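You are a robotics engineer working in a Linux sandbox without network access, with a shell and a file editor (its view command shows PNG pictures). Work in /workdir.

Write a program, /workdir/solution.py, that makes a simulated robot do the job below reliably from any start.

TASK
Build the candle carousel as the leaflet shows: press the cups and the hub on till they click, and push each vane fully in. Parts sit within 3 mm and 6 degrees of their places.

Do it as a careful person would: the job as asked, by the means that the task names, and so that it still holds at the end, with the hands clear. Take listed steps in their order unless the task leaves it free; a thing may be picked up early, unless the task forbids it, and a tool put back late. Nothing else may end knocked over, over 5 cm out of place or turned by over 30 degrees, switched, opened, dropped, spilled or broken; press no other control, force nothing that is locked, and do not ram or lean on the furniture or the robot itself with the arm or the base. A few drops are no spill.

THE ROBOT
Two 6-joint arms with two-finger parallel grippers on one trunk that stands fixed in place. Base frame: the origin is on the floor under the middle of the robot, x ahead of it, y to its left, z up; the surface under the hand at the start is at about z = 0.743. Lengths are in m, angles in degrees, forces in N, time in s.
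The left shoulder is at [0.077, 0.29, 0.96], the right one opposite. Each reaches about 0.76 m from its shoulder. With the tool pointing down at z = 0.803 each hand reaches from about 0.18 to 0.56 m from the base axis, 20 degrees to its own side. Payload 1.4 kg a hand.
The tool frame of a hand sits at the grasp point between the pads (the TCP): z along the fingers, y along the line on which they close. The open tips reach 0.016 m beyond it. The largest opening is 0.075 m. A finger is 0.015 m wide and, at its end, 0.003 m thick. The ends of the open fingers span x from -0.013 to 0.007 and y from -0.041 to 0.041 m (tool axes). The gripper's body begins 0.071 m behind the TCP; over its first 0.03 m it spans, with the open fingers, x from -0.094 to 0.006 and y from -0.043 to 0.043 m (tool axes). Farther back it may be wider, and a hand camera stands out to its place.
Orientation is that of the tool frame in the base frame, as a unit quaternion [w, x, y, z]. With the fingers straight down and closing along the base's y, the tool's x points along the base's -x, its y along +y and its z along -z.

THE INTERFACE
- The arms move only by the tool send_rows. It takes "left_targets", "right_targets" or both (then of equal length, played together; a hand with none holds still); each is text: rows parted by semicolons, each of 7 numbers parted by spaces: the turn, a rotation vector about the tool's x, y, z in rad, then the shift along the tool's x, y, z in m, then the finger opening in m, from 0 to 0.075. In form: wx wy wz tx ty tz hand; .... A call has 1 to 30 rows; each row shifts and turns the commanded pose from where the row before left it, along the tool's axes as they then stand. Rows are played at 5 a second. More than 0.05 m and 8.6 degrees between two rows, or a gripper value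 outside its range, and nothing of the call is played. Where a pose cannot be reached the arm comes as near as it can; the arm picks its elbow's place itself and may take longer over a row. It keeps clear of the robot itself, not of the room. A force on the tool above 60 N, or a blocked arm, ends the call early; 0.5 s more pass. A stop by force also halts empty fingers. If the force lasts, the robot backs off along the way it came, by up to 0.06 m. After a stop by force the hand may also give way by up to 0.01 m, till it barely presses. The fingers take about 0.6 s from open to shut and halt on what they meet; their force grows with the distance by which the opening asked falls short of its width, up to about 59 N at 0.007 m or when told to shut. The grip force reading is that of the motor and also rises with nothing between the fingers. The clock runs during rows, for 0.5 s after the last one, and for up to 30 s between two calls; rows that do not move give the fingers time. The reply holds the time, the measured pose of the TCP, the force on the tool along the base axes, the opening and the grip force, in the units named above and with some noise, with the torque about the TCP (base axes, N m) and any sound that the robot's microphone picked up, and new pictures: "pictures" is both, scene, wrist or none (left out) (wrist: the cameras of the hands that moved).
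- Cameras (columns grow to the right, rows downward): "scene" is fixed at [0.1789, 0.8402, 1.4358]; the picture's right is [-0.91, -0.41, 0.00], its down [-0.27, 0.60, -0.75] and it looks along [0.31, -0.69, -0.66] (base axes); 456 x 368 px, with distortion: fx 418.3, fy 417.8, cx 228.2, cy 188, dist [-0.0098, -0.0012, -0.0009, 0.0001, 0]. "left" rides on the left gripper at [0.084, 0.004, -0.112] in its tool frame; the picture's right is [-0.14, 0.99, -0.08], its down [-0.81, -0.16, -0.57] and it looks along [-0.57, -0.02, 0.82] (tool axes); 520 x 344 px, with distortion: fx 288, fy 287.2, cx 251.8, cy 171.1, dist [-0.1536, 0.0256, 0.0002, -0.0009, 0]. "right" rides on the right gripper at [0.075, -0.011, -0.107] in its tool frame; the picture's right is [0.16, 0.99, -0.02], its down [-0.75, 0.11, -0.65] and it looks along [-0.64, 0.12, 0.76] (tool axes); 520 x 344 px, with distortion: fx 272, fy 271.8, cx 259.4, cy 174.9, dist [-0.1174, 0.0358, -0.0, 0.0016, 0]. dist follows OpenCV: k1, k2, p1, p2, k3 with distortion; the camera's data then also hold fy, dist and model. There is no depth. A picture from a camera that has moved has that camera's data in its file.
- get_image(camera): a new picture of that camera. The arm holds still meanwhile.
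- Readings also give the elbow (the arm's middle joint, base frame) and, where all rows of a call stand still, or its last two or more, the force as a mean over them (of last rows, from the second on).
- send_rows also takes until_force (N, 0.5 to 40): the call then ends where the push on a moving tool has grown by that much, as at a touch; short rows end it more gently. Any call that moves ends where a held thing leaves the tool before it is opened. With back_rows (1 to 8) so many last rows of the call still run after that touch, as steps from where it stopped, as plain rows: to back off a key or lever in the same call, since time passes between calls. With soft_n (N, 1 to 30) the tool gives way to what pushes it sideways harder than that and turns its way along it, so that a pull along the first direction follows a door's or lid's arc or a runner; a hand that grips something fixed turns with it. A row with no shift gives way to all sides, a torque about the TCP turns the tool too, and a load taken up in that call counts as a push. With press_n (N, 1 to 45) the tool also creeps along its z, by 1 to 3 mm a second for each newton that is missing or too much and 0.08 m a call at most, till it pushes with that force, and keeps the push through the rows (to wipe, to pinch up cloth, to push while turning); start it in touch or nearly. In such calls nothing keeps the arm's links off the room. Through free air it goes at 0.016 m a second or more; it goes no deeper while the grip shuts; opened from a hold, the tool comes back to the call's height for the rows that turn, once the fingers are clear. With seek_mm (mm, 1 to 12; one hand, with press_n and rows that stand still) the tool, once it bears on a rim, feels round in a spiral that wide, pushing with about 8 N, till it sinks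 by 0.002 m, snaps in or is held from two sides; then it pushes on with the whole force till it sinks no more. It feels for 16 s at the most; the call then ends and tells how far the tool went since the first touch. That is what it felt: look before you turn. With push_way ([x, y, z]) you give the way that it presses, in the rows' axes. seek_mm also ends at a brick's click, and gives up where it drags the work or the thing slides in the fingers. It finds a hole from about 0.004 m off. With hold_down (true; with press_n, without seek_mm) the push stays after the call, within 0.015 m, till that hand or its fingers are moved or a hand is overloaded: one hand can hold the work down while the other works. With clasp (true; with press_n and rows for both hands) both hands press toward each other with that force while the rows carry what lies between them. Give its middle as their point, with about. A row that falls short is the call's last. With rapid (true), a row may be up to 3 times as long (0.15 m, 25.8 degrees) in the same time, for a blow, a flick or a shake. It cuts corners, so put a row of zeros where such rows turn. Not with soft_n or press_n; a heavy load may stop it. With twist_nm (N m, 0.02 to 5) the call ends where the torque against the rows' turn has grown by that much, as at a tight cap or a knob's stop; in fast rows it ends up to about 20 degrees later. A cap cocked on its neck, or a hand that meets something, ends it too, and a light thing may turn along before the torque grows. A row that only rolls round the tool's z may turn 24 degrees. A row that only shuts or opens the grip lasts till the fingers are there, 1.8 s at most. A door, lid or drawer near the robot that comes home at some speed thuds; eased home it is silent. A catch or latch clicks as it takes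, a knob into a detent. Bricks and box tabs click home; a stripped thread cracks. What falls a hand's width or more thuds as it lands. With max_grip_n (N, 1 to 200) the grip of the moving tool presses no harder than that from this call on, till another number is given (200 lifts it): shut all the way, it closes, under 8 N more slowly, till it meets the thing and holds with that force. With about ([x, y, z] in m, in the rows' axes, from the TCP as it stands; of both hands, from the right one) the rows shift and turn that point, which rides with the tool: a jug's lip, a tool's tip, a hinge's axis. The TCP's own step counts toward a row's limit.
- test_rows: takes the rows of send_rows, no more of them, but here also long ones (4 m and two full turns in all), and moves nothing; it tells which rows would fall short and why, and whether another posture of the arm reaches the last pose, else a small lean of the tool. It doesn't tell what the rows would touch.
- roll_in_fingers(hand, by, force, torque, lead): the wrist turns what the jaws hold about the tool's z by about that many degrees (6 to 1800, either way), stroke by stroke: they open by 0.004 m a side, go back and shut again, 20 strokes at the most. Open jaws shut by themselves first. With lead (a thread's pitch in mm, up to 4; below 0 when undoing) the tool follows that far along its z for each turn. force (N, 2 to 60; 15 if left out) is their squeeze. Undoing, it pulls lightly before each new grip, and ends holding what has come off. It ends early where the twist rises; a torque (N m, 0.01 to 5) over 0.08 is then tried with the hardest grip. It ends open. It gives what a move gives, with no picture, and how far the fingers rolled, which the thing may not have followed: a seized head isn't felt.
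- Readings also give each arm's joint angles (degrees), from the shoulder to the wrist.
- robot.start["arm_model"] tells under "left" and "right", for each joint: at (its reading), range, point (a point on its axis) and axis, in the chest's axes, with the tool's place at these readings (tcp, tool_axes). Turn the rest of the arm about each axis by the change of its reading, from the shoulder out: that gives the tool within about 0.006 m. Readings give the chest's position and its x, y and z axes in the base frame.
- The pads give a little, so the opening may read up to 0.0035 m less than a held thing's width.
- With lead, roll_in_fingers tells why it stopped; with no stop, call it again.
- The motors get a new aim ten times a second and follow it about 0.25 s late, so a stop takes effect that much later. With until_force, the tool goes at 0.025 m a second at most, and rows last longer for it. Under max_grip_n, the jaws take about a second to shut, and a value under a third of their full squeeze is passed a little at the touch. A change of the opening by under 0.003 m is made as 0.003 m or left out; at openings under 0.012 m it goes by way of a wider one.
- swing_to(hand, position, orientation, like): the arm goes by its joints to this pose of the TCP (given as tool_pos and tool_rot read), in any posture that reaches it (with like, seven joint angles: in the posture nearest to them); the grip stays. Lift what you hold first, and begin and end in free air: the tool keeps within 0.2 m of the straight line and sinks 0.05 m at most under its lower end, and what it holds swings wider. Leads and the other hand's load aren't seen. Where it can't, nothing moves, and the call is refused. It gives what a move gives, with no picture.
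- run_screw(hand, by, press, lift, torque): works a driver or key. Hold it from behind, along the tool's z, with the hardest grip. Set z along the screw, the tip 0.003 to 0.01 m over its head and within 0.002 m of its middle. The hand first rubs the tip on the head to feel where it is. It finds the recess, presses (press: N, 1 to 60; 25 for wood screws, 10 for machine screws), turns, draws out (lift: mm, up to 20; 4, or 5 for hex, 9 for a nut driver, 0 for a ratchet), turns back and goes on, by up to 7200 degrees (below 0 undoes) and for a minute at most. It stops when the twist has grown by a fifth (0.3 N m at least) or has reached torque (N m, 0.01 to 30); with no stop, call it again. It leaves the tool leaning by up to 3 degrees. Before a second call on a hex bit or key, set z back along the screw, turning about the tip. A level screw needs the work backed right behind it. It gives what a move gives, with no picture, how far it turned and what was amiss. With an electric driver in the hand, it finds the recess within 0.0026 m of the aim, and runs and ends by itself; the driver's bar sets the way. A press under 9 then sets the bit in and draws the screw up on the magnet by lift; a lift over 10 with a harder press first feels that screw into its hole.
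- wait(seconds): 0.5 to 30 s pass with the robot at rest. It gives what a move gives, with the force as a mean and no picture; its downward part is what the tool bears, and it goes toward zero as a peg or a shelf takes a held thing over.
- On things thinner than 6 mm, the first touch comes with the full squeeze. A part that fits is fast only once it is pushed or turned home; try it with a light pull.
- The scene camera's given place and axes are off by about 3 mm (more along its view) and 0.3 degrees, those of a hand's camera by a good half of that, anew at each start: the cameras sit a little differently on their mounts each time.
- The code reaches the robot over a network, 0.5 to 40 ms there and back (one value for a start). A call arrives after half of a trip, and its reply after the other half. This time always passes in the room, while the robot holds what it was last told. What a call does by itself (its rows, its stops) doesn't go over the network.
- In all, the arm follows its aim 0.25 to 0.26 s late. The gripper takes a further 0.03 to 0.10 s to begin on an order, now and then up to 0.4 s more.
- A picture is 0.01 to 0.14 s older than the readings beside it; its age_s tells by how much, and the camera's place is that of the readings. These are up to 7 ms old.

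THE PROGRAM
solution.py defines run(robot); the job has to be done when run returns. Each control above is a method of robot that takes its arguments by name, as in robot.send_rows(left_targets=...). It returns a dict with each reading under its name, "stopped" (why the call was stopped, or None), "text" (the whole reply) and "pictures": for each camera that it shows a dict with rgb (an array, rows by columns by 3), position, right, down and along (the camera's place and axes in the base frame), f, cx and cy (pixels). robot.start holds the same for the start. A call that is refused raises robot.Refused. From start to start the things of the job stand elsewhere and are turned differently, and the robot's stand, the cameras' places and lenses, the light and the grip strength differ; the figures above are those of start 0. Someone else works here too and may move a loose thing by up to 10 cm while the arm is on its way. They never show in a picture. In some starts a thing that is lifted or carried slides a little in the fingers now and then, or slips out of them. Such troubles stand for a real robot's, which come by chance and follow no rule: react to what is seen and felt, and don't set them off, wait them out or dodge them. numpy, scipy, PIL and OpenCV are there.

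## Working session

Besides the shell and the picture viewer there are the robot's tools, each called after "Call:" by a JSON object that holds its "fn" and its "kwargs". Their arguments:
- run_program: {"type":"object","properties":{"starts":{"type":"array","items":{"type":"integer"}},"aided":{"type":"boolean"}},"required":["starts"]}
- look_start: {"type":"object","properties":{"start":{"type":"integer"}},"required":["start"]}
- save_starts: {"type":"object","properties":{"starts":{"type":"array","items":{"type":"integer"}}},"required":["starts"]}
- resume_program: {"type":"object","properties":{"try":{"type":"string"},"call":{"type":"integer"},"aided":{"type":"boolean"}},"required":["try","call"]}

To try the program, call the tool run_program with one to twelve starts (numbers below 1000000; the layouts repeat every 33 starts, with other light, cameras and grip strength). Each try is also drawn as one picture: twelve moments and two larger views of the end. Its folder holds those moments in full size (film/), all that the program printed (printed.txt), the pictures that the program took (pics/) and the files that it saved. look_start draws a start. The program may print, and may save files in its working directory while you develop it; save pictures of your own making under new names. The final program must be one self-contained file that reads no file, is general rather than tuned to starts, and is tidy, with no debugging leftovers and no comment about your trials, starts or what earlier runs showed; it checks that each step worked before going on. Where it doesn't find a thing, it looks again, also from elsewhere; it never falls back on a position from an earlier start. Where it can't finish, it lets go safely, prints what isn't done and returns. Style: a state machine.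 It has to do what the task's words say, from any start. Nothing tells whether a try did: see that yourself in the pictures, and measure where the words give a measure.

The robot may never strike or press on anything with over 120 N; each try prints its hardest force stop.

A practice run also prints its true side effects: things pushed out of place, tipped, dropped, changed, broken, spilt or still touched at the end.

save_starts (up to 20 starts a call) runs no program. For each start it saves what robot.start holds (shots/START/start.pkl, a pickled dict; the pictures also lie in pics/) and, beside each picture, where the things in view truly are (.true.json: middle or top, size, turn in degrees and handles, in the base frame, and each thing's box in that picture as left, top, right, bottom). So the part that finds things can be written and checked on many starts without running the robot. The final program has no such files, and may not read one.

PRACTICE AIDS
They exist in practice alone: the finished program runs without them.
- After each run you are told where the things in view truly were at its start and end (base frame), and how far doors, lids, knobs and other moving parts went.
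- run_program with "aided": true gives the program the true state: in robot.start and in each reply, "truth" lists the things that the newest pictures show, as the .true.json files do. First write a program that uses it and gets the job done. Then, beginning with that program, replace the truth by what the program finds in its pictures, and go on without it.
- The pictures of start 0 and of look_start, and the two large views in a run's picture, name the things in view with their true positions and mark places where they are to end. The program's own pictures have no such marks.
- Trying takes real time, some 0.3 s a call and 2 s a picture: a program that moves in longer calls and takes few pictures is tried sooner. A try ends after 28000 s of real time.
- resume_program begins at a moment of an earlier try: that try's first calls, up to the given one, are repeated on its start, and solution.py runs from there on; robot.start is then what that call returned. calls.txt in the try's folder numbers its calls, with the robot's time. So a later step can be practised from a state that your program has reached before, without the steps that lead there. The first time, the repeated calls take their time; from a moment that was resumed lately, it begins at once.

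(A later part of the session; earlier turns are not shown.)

```bash
cd /workdir && cat src/f_find.py src/g_bench.py
```

```text
# ---------------------------------------------------------------------------
# Finding parts: pictures are laid onto levels above the table, where only
# the colours and edges that truly lie at that height agree between them.
# ---------------------------------------------------------------------------

CELL = 2 * MM
RAIL_HEIGHT = 14 * MM
RAILS = np.array([23, 83]) * MM


class Overview:
    def __init__(self, views, low=(0.14, -0.66), high=(0.86, 0.74)):
        self.views, self.low = views, np.array(low)
        self.coarse = np.ceil((np.array(high) - low) / (4 * CELL)).astype(int)
        self.levels = {}

    def level(self, height):
        """Edges (their direction doubled, as complex numbers), redness and greenness at a height."""
        if height not in self.levels:
            cells = (np.moveaxis(np.indices(self.coarse), 0, -1) * 4 + 1.5) * CELL + self.low
            points = np.dstack([cells, np.full(self.coarse, height)])
            sums, total = 0, 0.3
            for view in self.views:
                near = np.minimum(0.4 / length(points - view.eye), 1) ** 3 * unit(view.eye - points)[..., 2]
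                sight = cv2.resize(np.dstack([view.project(points), near]).astype(np.float32), None, fx=4, fy=4)
                colour = sample(view.colour, sight[..., :2])
                weight = sight[..., 2] * (sample(view.free, sight[..., :2]) > 7)
                down, across = np.gradient(colour, axis=(0, 1))
                edges = ((down + 1j * across) ** 2).sum(2)
                sums = sums + weight * np.array([edges / (abs(edges) + 60), np.clip(redness(colour) / 0.15 - 2.2, 0, 1),
                                                 np.clip(greenness(colour) / 0.1 - 0.5, 0, 1)])
                total = total + weight
            self.levels[height] = sums / total
        edges, red, green = self.levels[height]
        return edges, red.real, green.real

    def outline_votes(self, corners, height, blur=0.6):
        """How well a flat outline lies on edges, for each place of its origin."""
        half = int(length(corners).max() / CELL + 3 * blur) + 2
        kernel = np.zeros((2 * half + 1,) * 2, complex)
        for a, b in zip(corners, np.roll(corners, -1, 0)):
            cells = np.round(half - np.linspace(a, b, 100)[:, :2] / CELL).astype(int)
            np.add.at(kernel, tuple(cells.T), -np.exp(-2j * heading(b - a)) * length(b - a))
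        kernel = ndimage.gaussian_filter(kernel / abs(kernel).sum(), blur)
        return signal.fftconvolve(self.level(height)[0], kernel, "same").real

    def guesses(self, kind, floor, scale):
        """Poses in which a part of this kind may stand at this height, the likeliest first."""
        def circle(radius, height, blur=0.6):
            return self.outline_votes(turned((radius, 0)) * MM * scale, floor + height * MM * scale, blur)

        def colour(channel, *heights):
            votes = [ndimage.gaussian_filter(self.level(floor + height * MM * scale)[channel], 2.5) for height in heights]
            return np.min(votes, 0)

        yaws = None
        if kind == "vane":
            outline = np.array([(x, y, 0) for x, y in (TAB + BLADE)[::2] + (TAB + BLADE)[::-2]]) * MM * scale
            turns = np.arange(0, 360, 5) * DEG
            votes = np.array([self.outline_votes(carry(turn(EZ, a), outline), floor + 4 * MM, 0.9) for a in turns], np.float32)
            votes, yaws, floor = votes.max(0), turns[votes.argmax(0)], floor + 2 * MM
        else:
            votes = {"foot": lambda: np.max([circle(radius, 14, 1.5) for radius in range(102, 124, 3)], 0),
                     "cup": lambda: (circle(18, 14) + circle(10, 28)) / 2,
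                     "spindle": lambda: circle(62, 8),
                     "candle": lambda: colour(1, 14, 28, 42),
                     "fir": lambda: colour(2, 28, 42),
                     "hub": lambda: colour(1, 42) - 0.5 * colour(1, 8)}[kind]()
        peaks = np.argwhere((votes == ndimage.maximum_filter(votes, 15)) & (votes > 0.08))
        return [pose([*(self.low + peak * CELL), floor], EZ * (0 if yaws is None else yaws[tuple(peak)]))
                for peak in peaks[np.argsort(-votes[tuple(peaks.T)])]]


def find_turn(part, views, others=()):
    """Turn the foot, spindle or hub about its axis so that its studs, pegs or faces lie as the pictures show."""
    if part.kind == "hub":
        tries = [Part("hub", part.pose @ turn(EZ, a * DEG), part.scale) for a in (0, 15, 30, -15)]
        scores = [fit({hub: freedoms((2, 2, 1), (0, 0, 5))}, views, others)[0] for hub in tries]
        part.pose = tries[np.argmax(scores)].pose
    elif part.kind in ("foot", "spindle"):
        pins = (STUDS if part.kind == "foot" else PEGS) + (0, 0, 4)
        turns = np.arange(-180 / len(pins), 180 / len(pins)) * DEG
        points = part.point([carry(turn(EZ, a), pins * MM) for a in turns]).reshape(-1, 3)
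        votes = np.zeros(len(turns))
        for view in views:
            pixels = view.project(points)
            seen = sample(view.free, pixels) > 5
            for other in others:
                seen &= ~other.hides(points, view.eye)
            brass = np.where(seen, yellowness(sample(view.colour, pixels)), 1.0).reshape(len(turns), -1).T.ravel()
            brass = ndimage.white_tophat(brass, 15 if part.kind == "foot" else 25, mode="wrap")
            votes += (np.minimum(brass, 0.2).reshape(len(pins), -1).T * seen.reshape(len(turns), -1)).sum(1)
        part.pose = part.pose @ turn(EZ, turns[ndimage.gaussian_filter1d(votes, 1.5, mode="wrap").argmax()])


def likeness(kind, at, scale, views, others=()):
    """How well the pictures show a part of this kind in about this pose, from 0 to 1."""
    return fit({Part(kind, at, scale): freedoms((1, 1, 1), (1, 1, 1))}, views, others)[0]


def turn_by_rider(part, seat, views, others):
    """Turn the part so that the seat comes under the rider that shows best on its circle. Tells whether one showed."""
    radius = length((seat.pose[:3, 3] - part.place)[:2])
    circle = part.pose @ turn(EZ, np.arange(0, 2 * np.pi, 12 * MM / radius)) @ inverse(part.pose) @ seat.pose
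    riders = [Part(seat.kind, at, part.scale) for at in circle]
    scores = [fit({rider: freedoms((1, 4, 1), axes=rider.pose[:3, :3])}, views, others)[0] for rider in riders]
    if max(scores) > 0.42:
        angle = heading(riders[np.argmax(scores)].place - part.place) - heading(seat.pose[:3, 3] - part.place)
        part.pose = part.pose @ turn(EZ, wrap(angle, 2 * np.pi / FITTINGS[seat.kind].count))
    return max(scores) > 0.42


def follow_turn(part, views, others):
    """Find the turn of a part that carries others; their places tell its like sides apart."""
    others = [other for other in others if other not in part.family()]
    seats = [seat for seat in part.seats if len(FITTINGS[seat.kind].places) > 1]
    taken = np.array([seat.part is not None for seat in seats])
    if part.kind == "hub" or not taken.any() or not turn_by_rider(part, seats[0], views, [part, *others]):
        find_turn(part, views, others)
    if 0 < taken.sum() < len(seats):
        shown = np.array([likeness(seat.kind, seat.pose, part.scale, views, [part, *others]) for seat in seats])
        merits = [np.roll(taken, k) @ np.maximum(shown, 0.3) + 0.15 * (k == 0) for k in range(len(seats))]
        part.pose = part.pose @ turn(EZ, np.argmax(merits) * 2 * np.pi / len(seats))


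def nearest_views(views, place, count=7):
    seeing = [view for view in views if sample(view.free, view.project(place + ring([0, 2, 4], 0.01))).max() > 8]
    return sorted(seeing, key=lambda view: length(view.eye - place))[:count]


def overlap(part, others):
    tree = cKDTree(part.skin()[::5, :2])
    return any((tree.query(other.skin()[::9, :2], distance_upper_bound=3 * MM)[0] < 1).mean() > 0.3
               or (cKDTree(other.skin()[::3, :2]).query(part.middle()[:2])[0] < 4 * MM) for other in others)


def find_standing(kind, count, overview, floor, scale, known):
    """Up to count parts of a kind that stand at this height, apart from the known things."""
    found = []
    doubt = freedoms((6, 6, 7), growth=0.04) if scale is None else freedoms((2, 2, 1.5), (0, 0, 2 * (kind == "vane")))
    guesses = (Part(kind, at, scale or 1.0) for at in overview.guesses(kind, floor, scale or 1.0))
    for part in itertools.islice((part for part in guesses if not overlap(part, known)), count + 4):
        views = nearest_views(overview.views, part.middle())
        if kind != "hub":
            fit({part: doubt}, views, known)
        find_turn(part, views, known)
        found.append((fit({part: freedoms((1, 1, 1), (0, 0, 2), 0.01 * (scale is None))}, views, known)[0], part))
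    chosen = []
    for score, part in sorted(found, key=lambda pair: -pair[0]):
        if score > 0.42 and len(chosen) < count and not overlap(part, chosen):
            chosen.append(part)
    return chosen


# ---------------------------------------------------------------------------
# The bench: what is known of the scene, and moving and looking in it.
# ---------------------------------------------------------------------------

REST = np.array([20, -12, 10, 65, 0, 0]) * DEG
TOUR = np.array([(-30, -25, 35, 40, -10, 30), (-35, 5, 5, 70, -5, -10), (-45, 25, -5, 65, 10, 20), (-50, 30, -20, 76, 35, -70),
                 (-35, 5, 20, 65, 20, -70), (-30, -15, 20, 70, 25, -70), (0, -20, 30, 70, -35, -75), (0, 5, 0, 70, -10, 10),
                 (-5, 0, 20, 75, 30, 35), (10, -20, 15, 75, 0, 55), (25, -20, 30, 65, -20, 75), (50, 10, 0, 70, -35, 50),
                 (40, 0, 5, 76, -25, -15), (30, -10, 45, 20, 10, -45)]) * DEG
GAZE = unit(np.array([-0.33, 0, 0.94]))
USUAL_TABLE = 0.743
TRAVEL_HEIGHT = 0.11


def mirrored(arm, posture):
    return posture * np.where(np.array(JOINT_AXES) == 1, 1, SIDES[arm.side])


def grid(low, high, step):
    return combinations(*(np.arange(a, b + step / 2, step) for a, b in zip(low, high))).T


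class Bench:
    def __init__(self, robot):
        self.arms = []
        self.arms += [Arm(robot, side, self.arms) for side in SIDES]
        self.foot, self.parts, self.clutter = None, [], np.zeros((1, 3))
        self.table, self.scale = USUAL_TABLE, None
        self.unseen_height = 0.09
        self.borders, self.rails = None, None
        self.random = np.random.default_rng(0)

    def all(self, kind):
        return [part for part in self.parts if part.kind == kind]

    def loose(self, *kinds):
        return [part for part in self.parts if part.kind in kinds and not part.seat]

    def astray(self):
        return [part for part in self.parts if part.missed > 1]

    def besides(self, part):
        return [thing for thing in self.parts + self.arms if thing is not part]

    def free_seats(self, kind):
        return [seat for part in self.foot.family() for seat in part.seats if seat.kind == kind and not seat.part]

    def undone(self):
        """How many parts of each kind are still to be fitted, in the leaflet's order."""
        counts = {kind: fitting.count - len(self.all(kind)) + len(self.loose(kind)) for kind, fitting in FITTINGS.items()}
        return {kind: count for kind, count in counts.items() if count}

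    def resting(self, without=()):
        return [part for part in self.parts if part not in without and all(part is not arm.held for arm in self.arms)]

    def points(self, without=()):
        return np.concatenate([self.clutter] + [part.skin() for part in self.resting(without)])

    def inside(self, places):
        """How far the places lie within the patch of table over which the kit was spread."""
        return -(places[..., :2] @ self.borders[:, :2].T + self.borders[:, 2]).max(-1)

    def space(self, arm, without=(), alone=False):
        return Space(arm, self.table + self.unseen_height - 3 * MM, self.table + TRAVEL_HEIGHT, self.resting(without),
                     self.clutter, mirrored(arm.other, REST) if alone else arm.other.posture)

    def go(self, arm, posture):
        arm.trim = np.zeros(6)
        arm.follow(self.space(arm).route(arm.posture, posture))

    def move(self, arm, goal):
        if not arm.reaches(goal, 0):
            raise Setback("a pose is out of reach")
        self.go(arm, arm.calibration.posture(goal)[0])

    def rise(self, arm, height):
        arm.glide(self.space(arm).above(arm.tool, height))

    def rest(self, arm):
        if abs(arm.posture - mirrored(arm, REST)).max() > 3 * DEG:
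            self.go(arm, mirrored(arm, REST))

    def showing(self, part, views):
        """Those of the views in which the part should be well seen."""
        return [view for view in views if length(part.middle() - view.eye) < 0.6 and len(outline_of(part, view, self.besides(part))[0]) >= 25]

    def likeness(self, part, views):
        return likeness(part.kind, part.pose, part.scale, views, self.besides(part))

    def look(self, arm):
        """A view from where the arm is. Counts for each loose part how many views in a row have failed to show it."""
        view = arm.look()
        for part in self.resting():
            if not part.seat and self.showing(part, [view]):
                part.missed = part.missed + 1 if self.likeness(part, [view]) < 0.25 else 0
        return view

    def viewpoint(self, arm, points, apart_from, distance, slope):
        """The best pose of the hand for seeing the points from another side than the given views do."""
        target = points.mean(0)
        yaws, pitches, extras = combinations(np.arange(-90, 91, 15) * DEG, np.arange(0, 61, 10) * DEG, (0, 0.04, 0.09, 0.16, 0.25, 0.36))
        poses = hand_pose(target, arm.bearing(target) + yaws, pitches) @ pose(-arm.lens - np.outer(distance + extras, GAZE))
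        sights = poses[:, :3, :3] @ GAZE
        costs = 4 * extras + 0.6 * abs(np.arcsin(-sights[:, 2]) - slope) + 0.05 * abs(yaws) + 99 * ~arm.reaches(poses, 4 * DEG)
        costs += np.max([(sights @ unit(target - view.eye)) ** 2 for view in apart_from] or [0], 0)
        space, best, least = self.space(arm), None, 99
        for cost, T in zip(np.sort(costs), poses[np.argsort(costs)]):
            if cost < least and space.gap(T) > 20 * MM:
                eye = carry(T, arm.lens)
                cost += 2 * np.any([thing.hides(points, eye) for thing in self.parts + [arm.other]], 0).mean()
                if cost < least:
                    best, least = T, cost
        return best

    def look_at(self, arm, points, apart_from=(), distance=0.25, slope=50 * DEG):
        """A list with a view of the points, or an empty one if the arm can get none."""
        at = self.viewpoint(arm, np.atleast_2d(points), apart_from, distance, slope)
        if at is None:
            return []
        self.move(arm, at)
        return [self.look(arm)]

    def tour(self, wander):
        """Views of the whole table from many postures of both arms."""
        views = []
        for arm in self.arms:
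            self.rest(arm.other)
            arm.spread()
            for posture in TOUR[::int(SIDES[arm.side])]:
                posture = mirrored(arm, posture) + wander * self.random.uniform(-1, 1, 6) * (1, 0, 0, 0.5, 1, 2)
                if not self.parts or self.space(arm).gaps([posture])[0] > 20 * MM:
                    self.go(arm, posture)
                    views.append(arm.look())
        return views

    def find_foot(self, overview):
        """Find the foot, which tells the table's height and the kit's size; or find it again with all that it carries."""
        if not self.foot:
            for self.foot in find_standing("foot", 1, overview, self.table, None, []):
                self.parts, self.table, self.scale = [self.foot], self.foot.place[2], self.foot.scale
        elif self.foot in self.astray():
            for found in find_standing("foot", 1, overview, self.table, self.scale, self.resting(self.foot.family())):
                self.foot.pose, self.foot.missed = nudged(self.foot.pose, found.place - self.foot.place), 0
                for part in self.foot.family():
                    follow_turn(part, nearest_views(overview.views, part.place, 4), self.parts)

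    def take_stock(self, overview):
        """Add the parts that the overview shows and that are not known yet."""
        self.find_foot(overview)
        for kind in ("spindle", "candle", "fir", "hub", "vane", "cup"):
            wanted = FITTINGS[kind].count - len(self.all(kind))
            if wanted and self.foot and self.foot not in self.astray():
                floor = self.table + RAIL_HEIGHT * self.scale * (kind == "vane")
                self.parts += find_standing(kind, wanted, overview, floor, self.scale, self.resting())

    def map_surroundings(self, marks):
        """Note the patch of table in use, the vanes' ribbed rest, and the marks seen on other things."""
        kit = np.concatenate([part.skin()[::3] for part in self.parts])
        self.borders = ConvexHull(kit[:, :2]).equations
        marks = marks[(marks[:, 2] > self.table) & (cKDTree(kit[:, :2]).query(marks[:, :2])[0] > 20 * MM)]
        marks = marks[(cKDTree(marks).query(marks, 3)[0][:, 2] < 40 * MM) & (self.inside(marks) < 0) & (marks[:, 0] > 0.2)]
        clouds = [self.clutter, marks]
        vanes = self.all("vane")
        if vanes:
            frame = pose(self.table * EZ, EZ * heading(np.mean([vane.pose[:3, 0] for vane in vanes], 0)))
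            tabs = carry(inverse(frame), [vane.place for vane in vanes])[:, :2]
            low, high = tabs.min(0) - (0.01, 0.04), tabs.max(0) + (0.1 * self.scale + 0.015, 0.04)
            ribs = itertools.product(np.add.outer(tabs[:, 0], RAILS * self.scale).ravel(), np.arange(low[1], high[1], 3 * MM))
            clouds += [carry(frame, grid([*low, MM], [*high, MM], 10 * MM)), carry(frame, [(x, y, RAIL_HEIGHT) for x, y in ribs])]
            self.rails = frame, tabs[:, 1].min(), tabs[:, 1].max()
        self.clutter = np.concatenate(clouds)

    def confirm(self, part, views, doubt):
        """Refine the part's pose, and make sure that the newest view shows it there."""
        tilt = 2 * (tilt_of(part.pose) > 10 * DEG)
        yaw = max(tilt, 0.7 * doubt * (part.kind not in ("cup", "candle", "fir")))
        fit({part: freedoms((doubt, doubt, 1.5), (tilt, tilt, yaw))}, views, self.besides(part))
        newest = self.showing(part, views)[-1:]
        if newest and self.likeness(part, newest) < 0.33:
            self.miss(part)
        self.check()

    def miss(self, part):
        (self.foot if part.seat else part).missed = 2

    def check(self):
        for part in self.astray():
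            raise Setback(f"a {part.kind} is not where it was")
```

```bash
cd /workdir && cat src/h_jobs.py
```

```text
# ---------------------------------------------------------------------------
# Choosing the next job. Costs are rough measures of risk; 1 is about one more grip.
# ---------------------------------------------------------------------------

FULL_SQUEEZE, TAPER_SQUEEZE, LIGHT_SQUEEZE = 200, 15, 5
Grip = namedtuple("Grip", "tool width cost squeeze", defaults=[FULL_SQUEEZE])
Job = namedtuple("Job", "manner arm part grip goal")

# For each round part: the fingertips' height and reach past the axis, the width there (all in mm), a cost, and the
# squeeze. Tapered parts shoot out of a hard grip.
GRIP_PLACES = {
    "foot": [(32, 6, 5.4, 0, FULL_SQUEEZE)],
    "cup": [(17, 2, 23, 0, FULL_SQUEEZE)],
    "candle": [(26, 7, 18, 0, FULL_SQUEEZE), (48, 3, 18, 0.6, FULL_SQUEEZE)],
    "spindle": [(130, 8, 18, 0, FULL_SQUEEZE)],
    "fir": [(9, 3, 29, 0, FULL_SQUEEZE), (26.5, 3, 24.2, 1.5, TAPER_SQUEEZE), (39.5, 3, 17, 2.0, TAPER_SQUEEZE)],
    "hub": [(31.5, 3, 22, 0, FULL_SQUEEZE)],
}
PITCHES = np.array([-55, -40, -25, 5, 13, 21, 29, 37, 45, 52, 58, 63, 68]) * DEG
SPINS = turn(EZ, np.arange(24) * 15 * DEG)
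SHUT_TIPS = np.concatenate([HAND_PIECES[0].skin(MM) * (1, way, 1) for way in (1, -1)])
BACK = pose(-45 * MM * EZ)
FINGER_ROOM = 18 * MM
HOVER = 32 * MM
RUN_UP = 11 * MM
HOOK_ROOM = 4.5 * MM
FIRM_PUSH = 46
NEVER = 99.0
REGRIP = 2.5


def grips_of(kind, scale):
    """The ways to hold a part, as poses of the tool in the part's frame."""
    if kind == "vane":
        ways = [(2, 8, 0), *itertools.product([8], (-8, 0, 10, 20, 30), (0, -6, 6))]
        return [Grip(turn(EX, roll * DEG) @ hand_pose((53 * scale * MM, 0, (abs(roll) / 3 - below) * MM), np.pi, lean * DEG)
                     @ pose(-FINGER_TIP[0]), 30 * scale * MM, abs(lean - 12) / 50 + 0.15 * abs(roll) + 2 * (below < 5) - 0.5, TAPER_SQUEEZE)
                for below, lean, roll in ways]
    return [Grip(hand_pose(EZ * (height * scale + past * np.cos(pitch) + 4 * abs(np.sin(pitch))) * MM, 0, pitch)
                 @ pose((-3 * MM, 0, (past - 16) * MM)), width * scale * MM, cost + abs(pitch - 30 * DEG) / (100 * DEG), squeeze)
            for height, past, width, cost, squeeze in GRIP_PLACES[kind] for pitch in PITCHES]


def hooks_of(vane, pull):
    """The ways to set the fingertips behind a vane's long edge, each with the pose into which it turns the vane.

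    Both tips side by side set that edge square to the pull; shut and sideways they reach farther.
    """
    side, hooks = -np.sign(vane.pose[:3, 1] @ pull), []
    edge = pose(np.array((74, 19.4 * side, 0)) * vane.scale * MM, EZ * side * 102.3 * DEG)
    square = pose((vane.pose @ edge)[:3, 3], EZ * heading(-pull))
    for pitch, roll in itertools.product(np.arange(20, 61, 5) * DEG, (0, -90 * DEG, 90 * DEG)):
        tool = hand_pose((0, 14 * MM * side, -6 * MM), 0, pitch, roll) @ pose(-FINGER_TIP[0] + 4.5 * MM * EX * bool(roll))
        points = carry(tool, SHUT_TIPS)
        tool = square @ nudged(tool, (HOOK_ROOM - points[abs(points[:, 2]) < 2 * MM, 0].min()) * EX)
        hooks.append((Grip(inverse(vane.pose) @ tool, 24 * MM * (not roll) - FINGER_ROOM, pitch + abs(roll)),
                      vane.pose if roll else square @ inverse(edge)))
    return hooks


def prods_of(vane):
    """The ways to set the shut fingers against the outer end of a fitted vane."""
    end, outward, prods = vane.point(0.1 * EX), vane.pose[:3, 0], []
    for yaw, pitch in itertools.product(np.arange(0, 360, 30) * DEG, np.arange(0, 61, 15) * DEG):
        at = hand_pose(end - 8 * MM * EZ, heading(outward) + yaw, pitch) @ pose(-PINCH)
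        tool = inverse(vane.pose) @ at
        points = carry(tool, SHUT_TIPS)
        touch = points[(abs(points[:, 1]) < 12 * MM) & (abs(points[:, 2]) < 2 * MM), 0].min()
        prods.append(Grip(nudged(tool, (0.1 * vane.scale - touch + RUN_UP) * EX), -FINGER_ROOM,
                          max(at[:3, 2] @ outward, 0) + 0.5 * abs(np.sin(2 * yaw)) + pitch * (0.2 + abs(np.sin(yaw)))))
    return prods


def easiest(space, tools, costs, way_out, to_see=None, pressing=False, limit=NEVER):
    """Of tool poses to work in, come to and leave again: the cost and the number of the best."""
    arm = space.arm
    postures, margins = zip(*(arm.calibration.posture(poses) for poses in (tools, tools @ BACK, pose(way_out) @ tools)))
    postures, margin = np.array(postures), np.min(margins, 0)
    costs = costs + (postures[0, :, 4:] ** 2) @ (0.5, 0.1) + np.clip(1 - margin / (10 * DEG), 0, 1) + NEVER * (margin < 1.5 * DEG)
    if pressing:
        costs = costs + (np.maximum(FIRM_PUSH - arm.lasting_push(postures[0]), 0) / 12) ** 2
    least, best = NEVER, 0
    for number in np.argsort(costs):
        if costs[number] >= min(least, limit):
            break
        gap = space.gaps(postures[:, number], 10 * MM).min()
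        cost = costs[number] + (10 * MM - gap) / (4 * MM) + NEVER * (gap < 2 * MM)
        if cost < least and to_see is not None:
            cost += space.hidden(to_see, tools[number])
        if pressing and cost < least:
            posture = postures[0, number]
            cost += 3 * (not space.allows(posture - arm.calibration.values[0] + np.outer((10, 22, 34, FIRM_PUSH), arm.bend(posture))))
        if cost < least:
            least, best = cost, number
    return least, best


def spins_of(kind):
    return SPINS[:1] if kind == "vane" else SPINS


def seating(space, seat, grips, limit=NEVER):
    """The best of the grips for bringing a part onto a seat: cost, grip, and the part's turn on the seat."""
    grips, spins = [grip for grip in grips if grip.cost < NEVER] or grips, spins_of(seat.kind)
    tools = np.concatenate([seat.pose @ spins @ grip.tool for grip in grips])
    cost, number = easiest(space.load(max(grip.width for grip in grips) + FINGER_ROOM), tools,
                           np.repeat([grip.cost for grip in grips], len(spins)), seat.outward * (seat.depth + HOVER),
                           seat.entrance, bool(seat.base) and FITTINGS[seat.kind].clicks, limit)
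    return cost, grips[number // len(spins)], spins[number % len(spins)]


def cheapest(options):
    cost, choice = min(options, key=lambda option: option[0], default=(NEVER, None))
    return choice if cost < NEVER else None


class Planner:
    def __init__(self, bench):
        self.bench, self.site, self.whim = bench, None, 0.0

    def varied(self, grips):
        """After setbacks the costs are shaken, so that the same thing is not tried again and again."""
        return [grip._replace(cost=grip.cost + self.whim * self.bench.random.random()) for grip in grips]

    def pickings(self, arm, part, at=None, without=()):
        """Each grip, turned round the part as suits the arm best, with the cost of taking the part that way."""
        space, spins, found = self.bench.space(arm, [part, *without], True), spins_of(part.kind), []
        for grip in self.varied(grips_of(part.kind, part.scale)):
            tools = (part.pose if at is None else at) @ spins @ grip.tool
            cost, number = easiest(space.load(grip.width + FINGER_ROOM), tools, grip.cost, 20 * MM * EZ)
            found.append(grip._replace(tool=spins[number] @ grip.tool, cost=cost))
        return found

    def choose_site(self):
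        """Where the foot should stand: near both arms, clear of the vanes, with few parts in its way there."""
        bench, foot = self.bench, self.bench.foot
        small = bench.loose("cup", "candle", "spindle", "fir", "hub")
        sites = np.r_[[foot.place[:2]], grid((0.36, -0.25), (0.7, 0.2), 0.01)]
        paths = np.linspace(foot.place[:2], sites, 12)
        fixed = cKDTree(bench.points([*foot.family(), *small])[:, :2]).query(paths)[0]
        costs = NEVER * ((bench.inside(sites) < 0.07) | (fixed.min(0) < min(0.125 * bench.scale, fixed[0, 0] - MM)))
        costs += 0.7 * (length(sites - sites[0]) > 0) + length(sites - sites[0])
        costs += sum(self.obstructs(part, paths) for part in small)
        reaches = np.array([length(sites - shoulder(side)[:2]) for side in SIDES])
        costs += (np.maximum(reaches.min(0) - 0.45, 0) / 0.03) ** 2 + ((np.maximum(reaches - 0.52, 0) / 0.06) ** 2).sum(0)
        for vane in bench.loose("vane"):
            costs += (np.maximum(0.3 - length(sites - vane.middle()[:2]), 0) / 0.04) ** 2
        return sites[costs.argmin()]

    def obstructs(self, part, paths):
        """For each path of the foot, whether it comes closer to the part than is safe."""
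        gaps = cKDTree(part.skin()[::4, :2]).query(paths)[0] - 0.112 * self.bench.scale
        return gaps.min(0) < np.minimum(10 * MM, gaps[0] - MM)

    def spots(self, part, near):
        """Free places on the table for a part, with costs; those at a handy distance from the given arms are cheap."""
        bench = self.bench
        places = grid((0.26, -0.5), (0.66, 0.5), 0.01)
        radius = length(SKINS[part.kind][:, :2]).max() * part.scale
        room = cKDTree(bench.points([part])[::3, :2]).query(places)[0] - radius
        lane = np.linspace(bench.foot.place[:2], self.site, 12)
        room = np.minimum(room, cKDTree(lane).query(places)[0] - 0.125 * bench.scale - radius)
        costs = np.maximum(0.06 - room, 0) / 0.03 + NEVER * ((room < 0.015) | (bench.inside(places) < radius))
        costs += sum((abs(length(places - shoulder(arm.side)[:2]) - 0.42) / 0.12) ** 2 for arm in near)
        found = []
        while costs.min() < NEVER and len(found) < 8:
            place = places[costs.argmin()]
            found.append((costs.min(), Seat(part.kind, None, pose([*place, bench.table]))))
            costs = costs + NEVER * (length(places - place) < 0.05)
        return found

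    def shift(self, part, taker=None):
        """Jobs, with costs, that stand the part on a free spot, which the taker reaches if there is one."""
        for arm in self.bench.arms:
            grips = self.pickings(arm, part)
            if min(grip.cost for grip in grips) < NEVER:
                space = self.bench.space(arm, [part], True)
                for extra, spot in self.spots(part, {arm, taker or arm}):
                    cost, grip, _ = seating(space, spot, grips)
                    if cost < NEVER:
                        again = min(grip.cost for grip in self.pickings(taker or arm, part, spot.pose))
                        yield cost + extra + (again if again < REGRIP - 1 else NEVER), Job("carry", arm, part, grip, spot)

    def unblock(self, part):
        """Jobs that take away a neighbour which keeps the hands from the part."""
        for other in self.bench.loose("cup", "candle", "spindle", "fir", "hub"):
            if other is not part and length(other.place - part.place) < 0.25:
                if min(grip.cost for arm in self.bench.arms for grip in self.pickings(arm, part, without=[other])) < NEVER:
                    yield from self.shift(other)

    def slide(self, part, goal, manner="slide", grips=None, arms=None):
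        """Jobs that move the part to the goal without lifting it."""
        path, spins = line(part.pose, goal, 0.03), spins_of(part.kind)
        for arm in arms or self.bench.arms:
            start, way = (self.bench.space(arm, without, True) for without in ([part], part.family()))
            for grip in self.varied(grips or grips_of(part.kind, part.scale)):
                tools = path[:, None] @ spins @ grip.tool
                postures, margins = (np.array(column) for column in zip(*map(arm.calibration.posture, tools)))
                costs = grip.cost + postures[-1, :, 4:] ** 2 @ (0.5, 0.1) + NEVER * (margins.min(0) < 3 * DEG)
                costs += NEVER * ~arm.reaches(tools[-1] @ BACK)
                for number in np.flatnonzero(costs < NEVER):
                    costs[number] += NEVER * (way.load(grip.width + FINGER_ROOM).gaps(postures[1:, number], 6 * MM).min() < 4 * MM)
                cost, number = easiest(start.load(grip.width + FINGER_ROOM), tools[0], costs, 0 * EZ)
                yield cost, Job(manner, arm, part, grip._replace(tool=spins[number] @ grip.tool), goal)

    def spin(self, part, angle):
        """Jobs that turn the part by the angle, or by as much of it as one grip can."""
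        angle /= np.ceil(abs(angle) / (91 * DEG))
        for share in (1, 0.5):
            for cost, job in self.slide(part, part.pose @ turn(EZ, share * angle)):
                yield cost / share + 1 / share, job._replace(grip=job.grip._replace(squeeze=LIGHT_SQUEEZE)) if part.seat else job

    def rake(self, vane, arm):
        """Jobs that draw a vane along the rails to where the arm can take it."""
        frame, first, last = self.bench.rails
        toward = np.sign((shoulder(arm.side) - vane.place) @ frame[:3, 1])
        now = carry(inverse(frame), vane.place)[1]
        others = cKDTree(np.concatenate([part.skin()[::3] for part in self.bench.parts if part is not vane]))
        hooks = [(hook, left) for hook, left in hooks_of(vane, toward * frame[:3, 1]) if arm.reaches(vane.pose @ hook.tool)]
        for distance in np.arange(0.005, toward * ((last if toward > 0 else first) - now) + 0.012, 0.01):
            stroke, again = toward * distance * frame[:3, 1], {}
            for hook, left in hooks:
                end = nudged(left, stroke)
                if (hook.width > 0 or 0.02 < distance < 0.06) and others.query(carry(end, SKINS["vane"][::5] * vane.scale))[0].min() > 8 * MM:
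                    if hook.width not in again:
                        again[hook.width] = min(REGRIP + 0.5, *(grip.cost for grip in self.pickings(arm, vane, end)))
                    for cost, job in self.slide(vane, nudged(vane.pose, stroke), "rake", [hook], [arm]):
                        yield cost + 2 * again[hook.width] - 2 * distance, job._replace(goal=(stroke, end))

    def prod(self, vanes):
        """The job that pushes one of these vanes back in, or else one that turns them into reach."""
        options = []
        for vane, arm in itertools.product(vanes, self.bench.arms):
            prods, space = self.varied(prods_of(vane)), self.bench.space(arm, [vane], True).load(0)
            cost, number = easiest(space, vane.pose @ [prod.tool for prod in prods], [prod.cost for prod in prods], 0 * EZ)
            options.append((cost, Job("prod", arm, vane, prods[number], None)))
        return cheapest(options) or cheapest(self.spin(vanes[0].seat.base, 90 * DEG))

    def fetch(self, parts, arm):
        """Jobs that bring one of the parts to where the arm can take it well."""
        jobs = [option for part in parts for option in (self.rake if part.kind == "vane" else self.shift)(part, arm)]
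        return jobs if cheapest(jobs) else [option for part in parts for option in self.unblock(part)]

    def best_turn(self, table, seats, arm, grips, limit):
        """The cost of seating a part with one of the grips, if below the limit, and the turn that the table needs first."""
        start, least, best = table.pose, NEVER, 0
        for angle in np.outer(np.arange(0, 181, 15), (DEG, -DEG)).ravel()[1:None if FITTINGS[seats[0].kind].count > 1 else 2]:
            effort = bool(angle) + abs(angle) / (180 * DEG)
            if effort + min(grip.cost for grip in grips) < min(least, limit) - 0.2:
                table.pose = start @ turn(EZ, angle)
                space = self.bench.space(arm, (), True)
                cost = effort + min(seating(space, seat, grips, min(least, limit) - effort)[0] for seat in seats)
                if cost < min(least, limit) - 0.2:
                    least, best = cost, angle
        table.pose = start
        return least, best

    def options(self, kind, parts):
        """Costs of the ways to fit one of these parts, each with a function that gives its first job."""
        bench, seats, found, pickings = self.bench, self.bench.free_seats(kind), [], {}
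        table = bench.foot if kind == "candle" else seats[0].base
        for arm in bench.arms:
            space, pickings[arm] = bench.space(arm, (), True), [self.pickings(arm, part) for part in parts]
            for (part, grips), seat in itertools.product(zip(parts, pickings[arm]), seats):
                cost, grip, _ = seating(space, seat, grips)
                found.append((cost, lambda job=Job("carry", arm, part, grip, seat): job))
        for arm in bench.arms:
            grips = [min(alike, key=lambda grip: grip.cost) for alike in zip(*pickings[arm])]
            cost, angle = self.best_turn(table, seats, arm, grips, min(cost for cost, _ in found))
            job = cheapest(self.spin(table, angle)) if angle else None
            found += [(cost, lambda job=job: job)] if job else []
        handy, limit = [grip._replace(cost=grip.cost + REGRIP) for grip in grips_of(kind, bench.scale)], min(cost for cost, _ in found)
        return found + [(self.best_turn(table, seats, arm, handy, limit)[0], lambda arm=arm: cheapest(self.fetch(parts, arm)))
                        for arm in bench.arms]

    def next_job(self, kind):
        bench, foot = self.bench, self.bench.foot
        if self.site is None:
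            self.site = self.choose_site()
        if bench.loose("spindle") and length(self.site - foot.place[:2]) > 15 * MM:
            lane = np.linspace(foot.place[:2], self.site, 12)
            blocking = [part for part in bench.loose("cup", "candle", "spindle", "fir", "hub") if self.obstructs(part, lane)]
            moves = [option for part in blocking for option in self.shift(part)]
            # On its way the foot is turned, so that a gap between the candles will face the nearer arm.
            toward = min((shoulder(side)[:2] - self.site for side in SIDES), key=length)
            angle = wrap(heading(toward) - heading(foot.pose[:3, 0]) - 45 * DEG, 90 * DEG)
            goal = nudged(foot.pose, [*(self.site - foot.place[:2]), 0], EZ * angle)
            job = cheapest(moves if blocking else self.slide(foot, goal))
            if job:
                return job
        self.site = foot.place[:2]
        groups = [bench.loose(kind)]
        if kind == "vane":
            # The row beside the carousel goes first, before fitted vanes hang over it.
            gaps = [abs((vane.middle() - foot.place) @ bench.rails[0][:3, 0]) for vane in groups[0]]
            groups.insert(0, [vane for vane, gap in zip(groups[0], gaps) if gap < min(gaps) + 0.06])
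        plans = (plan for parts in groups for cost, plan in sorted(self.options(kind, parts), key=lambda option: option[0]) if cost < NEVER)
        return next(filter(None, (plan() for plan in plans)), None)
```

```bash
cd /workdir && head -c 29000 src/i_task.py
```

```text
# ---------------------------------------------------------------------------
# The state machine. Each state is a method that returns the next state.
# ---------------------------------------------------------------------------

PATIENCE = 10
MOST_JOBS = 110
MOST_TOURS = 4
MOST_AUDITS = 4


class Builder:
    def __init__(self, robot):
        self.bench = Bench(robot)
        self.planner = Planner(self.bench)
        self.job, self.arm, self.part, self.origin = None, None, None, None
        self.seat, self.spin, self.watched = None, None, []
        self.setbacks, self.jobs, self.misses, self.tours, self.audits = 0, 0, 0, 0, 0
        self.slack = []

    def run(self):
        state = self.survey
        while state:
            try:
                state = state()
            except Setback as setback:
                print(f"Setback in '{state.__name__}': {setback}")
                self.setbacks += 1
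                state = None if state == self.finish else self.recover if self.setbacks < PATIENCE + 3 else self.finish
        undone = [f"{count} x {kind} not fitted" for kind, count in self.bench.undone().items()]
        undone += [f"{len(self.slack)} x vane not fully in"] if self.slack else []
        print(f"Not done: {', '.join(undone)}." if undone else "The carousel is built.")

    def go_on(self):
        return self.carry if self.arm and self.arm.held else self.choose

    # Looking and choosing

    def survey(self):
        bench = self.bench
        self.tours += 1
        if self.tours > MOST_TOURS:
            self.setbacks = max(self.setbacks, PATIENCE)
            return self.go_on()
        views = bench.tour(8 * DEG * (self.tours > 1))
        if not bench.foot:
            marks, misfit = calibrate(views, [arm.calibration for arm in bench.arms])
            if misfit > 2:
                return self.survey
        bench.take_stock(Overview(views))
        if not bench.foot or bench.foot in bench.astray():
            return self.survey
        if bench.borders is None:
            bench.map_surroundings(marks)
        bench.unseen_height = 0.0
        return self.go_on()

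    def search(self):
        """Find a part that is not where it was, with the hands kept above it wherever it may be."""
        bench, views = self.bench, []
        part, count = bench.astray()[0], len(bench.parts)
        place = np.array([*part.middle()[:2], bench.table])
        bench.unseen_height = np.ptp(np.concatenate([member.skin() for member in part.family()])[:, 2])
        if part is bench.foot:
            self.planner.site = None
        else:
            bench.parts.remove(part)
        for arm in bench.arms:
            bench.rise(arm, max(bench.table + bench.unseen_height + 0.05 - arm.tool[2, 3], 0))
        for arm in sorted(bench.arms, key=lambda arm: length(place - shoulder(arm.side)) + bool(arm.held)):
            bench.rest(arm.other)
            arm.spread()
            for _ in range(3):
                views += bench.look_at(arm, place, views, 0.3, 60 * DEG)
            bench.miss(part)
            bench.take_stock(Overview(views, place[:2] - 0.25, place[:2] + 0.25))
            if len(bench.parts) >= count and part not in bench.astray():
                bench.unseen_height = 0.0
                return self.search if bench.astray() else self.go_on()
        return self.survey

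    def choose(self):
        bench = self.bench
        kind = next(iter(bench.undone()), None)
        self.jobs += 1
        if self.jobs > MOST_JOBS or self.setbacks >= PATIENCE:
            return self.finish
        if bench.astray():
            return self.search
        if not kind and not self.slack:
            return self.audit
        if kind and not bench.loose(kind):
            return self.survey
        self.planner.whim = min(0.3 * self.setbacks, 1.0)
        self.job = self.planner.next_job(kind) if kind else self.planner.prod(self.slack)
        if self.job is None:
            bench.miss((bench.loose(kind) or self.slack)[0])
            raise Setback(f"no way to fit a {kind or 'vane'}")
        self.arm, self.part, self.origin = self.job.arm, self.job.part, self.job.part.pose
        self.seat, self.misses, self.watched = self.job.goal if self.job.manner == "carry" else None, 0, []
        return self.approach

    # Taking and moving a part

    def approach(self):
        bench, arm, part, grip = self.bench, self.arm, self.part, self.job.grip
        bench.rest(arm.other)
        arm.spread()
        views = bench.look_at(arm, (part.pose @ grip.tool)[:3, 3], distance=0.22) if not part.seat else []
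        bench.confirm(part, views, 4)
        arm.opening = min(grip.width + FINGER_ROOM, WIDE_OPEN)
        bench.move(arm, part.pose @ grip.tool @ BACK)
        views.append(bench.look(arm))
        bench.confirm(part, views, 3)
        arm.glide(part.pose @ grip.tool @ between(np.eye(4), BACK, 0.4))
        views.append(arm.look())
        bench.confirm(part, views, 2)
        arm.settle(part.pose @ grip.tool)
        return {"rake": self.rake, "prod": self.prod}.get(self.job.manner, self.grasp)

    def grasp(self):
        arm, part = self.arm, self.part
        arm.shut(self.job.grip.squeeze)
        if not -5.5 * MM < arm.width - self.job.grip.width < 4 * MM or self.empty():
            self.bench.miss(part)
            raise Setback(f"the fingers did not close on the {part.kind} as they should")
        arm.held, arm.hold = part, inverse(arm.tool) @ part.pose
        return self.lift if self.job.manner == "carry" else self.slide

    def empty(self):
        return self.arm.width < 0.3 * self.job.grip.width

    def slide(self):
        arm = self.arm
        arm.follow(arm.calibration.posture(line(self.part.pose, self.job.goal, 6 * MM) @ inverse(arm.hold))[0])
        arm.settle(self.job.goal @ inverse(arm.hold), 2 * MM, 3)
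        return self.release

    def rake(self):
        stroke, end = self.job.goal
        goal = nudged(self.arm.tool, stroke + HOOK_ROOM * unit(stroke))
        self.arm.glide(nudged(goal, 8 * MM * unit(stroke)), 5 * MM)
        self.part.pose = end
        return self.release

    def prod(self):
        arm, vane, start = self.arm, self.part, self.arm.tool
        self.slack.remove(vane)
        arm.glide(nudged(start, MM * EZ - (RUN_UP + vane.seat.way_left(vane) + 6 * MM) * vane.seat.outward), 1.5 * MM)
        arm.glide(start, 1.5 * MM)
        vane.pose = vane.seat.pose
        self.withdraw(arm)
        return self.choose

    def lift(self):
        self.arm.glide(nudged(self.arm.tool, 20 * MM * EZ), 6 * MM)
        self.bench.rise(self.arm, 0.07)
        return self.carry

    def check_hold(self, views):
        """See how the part sits in the fingers; it may have slid or turned between the pads."""
        arm, part = self.arm, self.part
        if self.empty():
            raise Setback(f"the {part.kind} has left the fingers")
        trials = []
        for shift, doubt in ((0, 2), (0, 6), (-18, 6), (-36, 6)):
            trial = Part(part.kind, nudged(part.pose, shift * MM * EZ), part.scale)
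            ways = freedoms((doubt, 1.5, doubt), (1.5, doubt, 1.5), axes=arm.tool[:3, :3])
            trials.append((0.04 * len(trials) - fit({trial: ways}, views, self.bench.besides(part))[0], trial))
        part.pose = cheapest(trials).pose
        arm.hold = inverse(arm.tool) @ part.pose

    def carry(self):
        bench, arm, part = self.bench, self.arm, self.part
        self.check_hold([bench.look(arm)])
        bench.rest(arm.other)
        space, grips = bench.space(arm), [self.job.grip._replace(tool=inverse(arm.hold), cost=0)]
        cost, _, self.spin = seating(space, self.seat, grips)
        if cost >= NEVER or self.misses > 3 or self.setbacks >= PATIENCE:
            spots = [(0, Seat(part.kind, None, self.origin))] if part.kind == "vane" else self.planner.spots(part, [arm])
            ways = [(extra, spot, *seating(space, spot, grips)) for extra, spot in spots]
            way = cheapest((extra + cost, (spot, spin)) for extra, spot, cost, _, spin in ways)
            if not way:
                raise Setback(f"no place for the {part.kind}")
            self.seat, self.spin = way
        else:
            bench.check()
        bench.move(arm, self.over_seat(self.seat.depth + HOVER))
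        return self.sight if self.seat.base else self.set_down

    def set_down(self):
        self.check_hold([self.arm.look()])
        self.arm.settle(self.over_seat(10 * MM), 2 * MM)
        self.arm.glide(self.over_seat(-3 * MM), 2 * MM)
        return self.release

    # Fitting it

    def over_seat(self, out):
        """The tool's pose with the part this far out of its seat."""
        return nudged(self.seat.pose @ self.spin, out * self.seat.outward) @ inverse(self.arm.hold)

    def way_left(self):
        return self.seat.way_left(self.part)

    def sight(self):
        bench, arm, base = self.bench, self.arm, self.seat.base
        views = [bench.look(arm)]
        bench.check()
        watching = bench.look_at(arm.other, self.seat.entrance, views + self.watched[-1:], 0.17, 25 * DEG)
        self.watched += watching
        views += watching
        self.check_hold(views)
        if base.kind == "hub" or self.part.kind == "fir":
            follow_turn(base, views, bench.besides(base))
        if fit({base: freedoms((3, 3, 2), (0, 0, 2))}, views, bench.besides(base), 1.5 * MM)[0] < 0.3:
            bench.miss(base)
        bench.check()
        return self.align

    def measure(self, doubt):
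        """Fit the part and its base to the pictures of both hands. Tells how well the worse of them shows."""
        arm, part = self.arm, self.part
        views = [arm.look()] + ([arm.other.look()] if self.watched else [])
        ways = {self.seat.base: freedoms((doubt, doubt, 1), (0, 0, doubt)), part: freedoms([doubt] * 3, [doubt] * 3)}
        scores = fit(ways, views, self.bench.parts + self.bench.arms, 1.5 * MM)
        arm.hold = inverse(arm.tool) @ part.pose if arm.held else arm.hold
        return min(scores)

    def align(self):
        for clearance in (12, 5, 4, 4):
            self.arm.settle(self.over_seat(self.seat.depth + clearance * MM), (0.6 + 0.1 * clearance) * MM, 3)
            expected = self.part.place - self.seat.mouth
            if self.measure(1.5) < 0.25:
                raise Setback(f"the {self.part.kind} does not show over its seat")
            if clearance < 10 and length(self.part.place - self.seat.mouth - expected) < 1.2 * MM:
                break
        self.arm.settle(self.over_seat(self.seat.depth + 3 * MM), 0.6 * MM)
        self.arm.sounds = ""
        return self.insert_vane if self.part.kind == "vane" else self.insert

    def insert(self):
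        out = self.seat.depth + 3 * MM
        while out > 0 and self.way_left() < out + 3 * MM:
            out -= 2 * MM if out > self.seat.depth - 4 * MM else min(6 * MM, out)
            self.arm.glide(self.over_seat(out), 2 * MM)
        return self.press

    def is_home(self):
        if FITTINGS[self.part.kind].clicks:
            return "snap" in self.arm.sounds or "click" in self.arm.sounds
        return self.way_left() < 2.5 * MM

    def work_in(self, force):
        """Push on the part, and rock it if that is not enough. Tells how far it went."""
        arm, before = self.arm, self.way_left()
        steady = min(force, arm.lasting_push(arm.posture))
        surge = np.interp(range(10), (3, 5, 6, 8), (steady, force, force, steady))
        for forces, rocking in (([steady] * 3, 0), (surge, 0.3 if force > 7 else 0.15), ([steady] * 2, 0)):
            arm.push(self.over_seat(max(self.way_left() + GIVE * steady, 0)), forces, rocking)
            if self.is_home() and not rocking:
                break
        return before - self.way_left()

    def press(self):
        for force in (5, 12, 20, 28, 35, 42, 48, 54) if FITTINGS[self.part.kind].clicks else (4, 7):
            while self.work_in(force) > 5 * MM and not self.is_home():
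                pass
            if self.is_home():
                self.arm.ease()
                return self.release
        self.arm.ease()
        return self.back_out

    def insert_vane(self):
        for out in (self.seat.depth - 7 * MM, -3 * MM):
            self.arm.glide(self.over_seat(out), 1.5 * MM)
            self.measure(3)
            if self.way_left() > max(out, 0) + 5 * MM:
                return self.back_out
        self.arm.glide(self.over_seat(self.way_left() + MM), 1.5 * MM)
        return self.release

    def back_out(self):
        print(f"The {self.part.kind} did not go home; trying again.")
        self.misses += 1
        self.arm.glide(nudged(self.arm.tool, (self.seat.depth + HOVER - self.way_left()) * self.seat.outward), 2 * MM)
        return self.sight if self.misses < 4 else self.carry

    def release(self):
        self.let_go(self.arm)
        return self.inspect if self.seat and self.seat.base else self.review

    def let_go(self, arm):
        arm.held = None
        if arm.opening == 0 and arm.width > 2 * MM:
            arm.fingers(arm.width + 14 * MM)
        self.withdraw(arm)

    def withdraw(self, arm):
        for share in (1, 0.6, 0.3):
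            away = arm.tool @ between(np.eye(4), BACK, share)
            if arm.reaches(away, 0):
                arm.glide(away, 6 * MM)
                return

    # Checking

    def review(self):
        """See where a part has come to stand that was set down, slid or turned."""
        bench, arm, part = self.bench, self.arm, self.part
        if self.seat:
            part.pose = self.seat.pose @ self.spin
        views = [arm.look()]
        arm.spread()
        views += bench.look_at(arm, part.middle(), views, 0.22, 35 * DEG)
        follow_turn(part, views, bench.parts)
        bench.confirm(part, views, 4)
        return self.choose

    def inspect(self):
        """See whether the part has stayed in its seat with the fingers off it."""
        part, seat = self.part, self.seat
        part.pose = seat.pose @ self.spin
        if self.measure(2.5) < 0.3:
            self.bench.miss(part)
            raise Setback(f"the {part.kind} did not stay in its place")
        if self.way_left() > 4 * MM and part.kind in ("candle", "spindle", "fir") and self.misses < 4:
            return self.regrip
        part.seat, seat.part, part.pose = seat, part, seat.pose @ self.spin
        self.setbacks, self.tours = 0, 1
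        print(f"A {part.kind} is fitted.")
        return self.choose

    def regrip(self):
        arm = self.arm
        arm.settle(self.part.pose @ inverse(arm.hold))
        arm.shut(self.job.grip.squeeze)
        arm.held = self.part
        return self.back_out

    def audit(self):
        """Look the whole carousel over. The vanes sit loosely, and work on the others may have shaken them outward."""
        bench, views = self.bench, []
        hub, vanes = bench.all("hub")[0], bench.all("vane")
        for arm in bench.arms:
            bench.rest(arm.other)
            arm.spread()
            views += bench.look_at(arm, hub.middle(), views, 0.25, 70 * DEG)
            views += bench.look_at(arm, hub.place - 0.06 * EZ, views, 0.33, 30 * DEG)
        follow_turn(hub, views, bench.parts)
        ways = {vane: freedoms((4, 0.5, 0.5), (1, 2, 2), axes=vane.pose[:3, :3]) for vane in vanes}
        fit({hub: freedoms((2, 2, 1.5), (0.5, 0.5, 1)), **ways}, views, bench.parts + bench.arms)
        self.audits += 1
        self.slack = [vane for vane in vanes if self.audits == 1 or vane.seat.way_left(vane) > 2 * MM]
        return self.choose if self.slack and self.audits < MOST_AUDITS else self.finish

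    # Setbacks and the end

    def recover(self):
        bench, arm = self.bench, self.arm
        for each in bench.arms:
            each.relax()
        if arm and arm.held and self.empty():
            bench.miss(arm.held)
            arm.held = None
        if arm and arm.held and self.seat:
            self.misses += 1
            if length(self.part.place - self.seat.mouth) < self.seat.depth + 15 * MM:
                arm.glide(nudged(arm.tool, (self.seat.depth + HOVER - self.way_left()) * self.seat.outward), 4 * MM)
        elif arm:
            self.arm = None
            self.let_go(arm)
        return self.survey if not bench.foot else self.search if bench.astray() else self.go_on()

    def finish(self):
        for arm in self.bench.arms:
            if arm.held:
                arm.relax()
                self.let_go(arm)
        for arm in self.bench.arms:
            self.bench.rest(arm)


def run(robot):
    Builder(robot).run()
```

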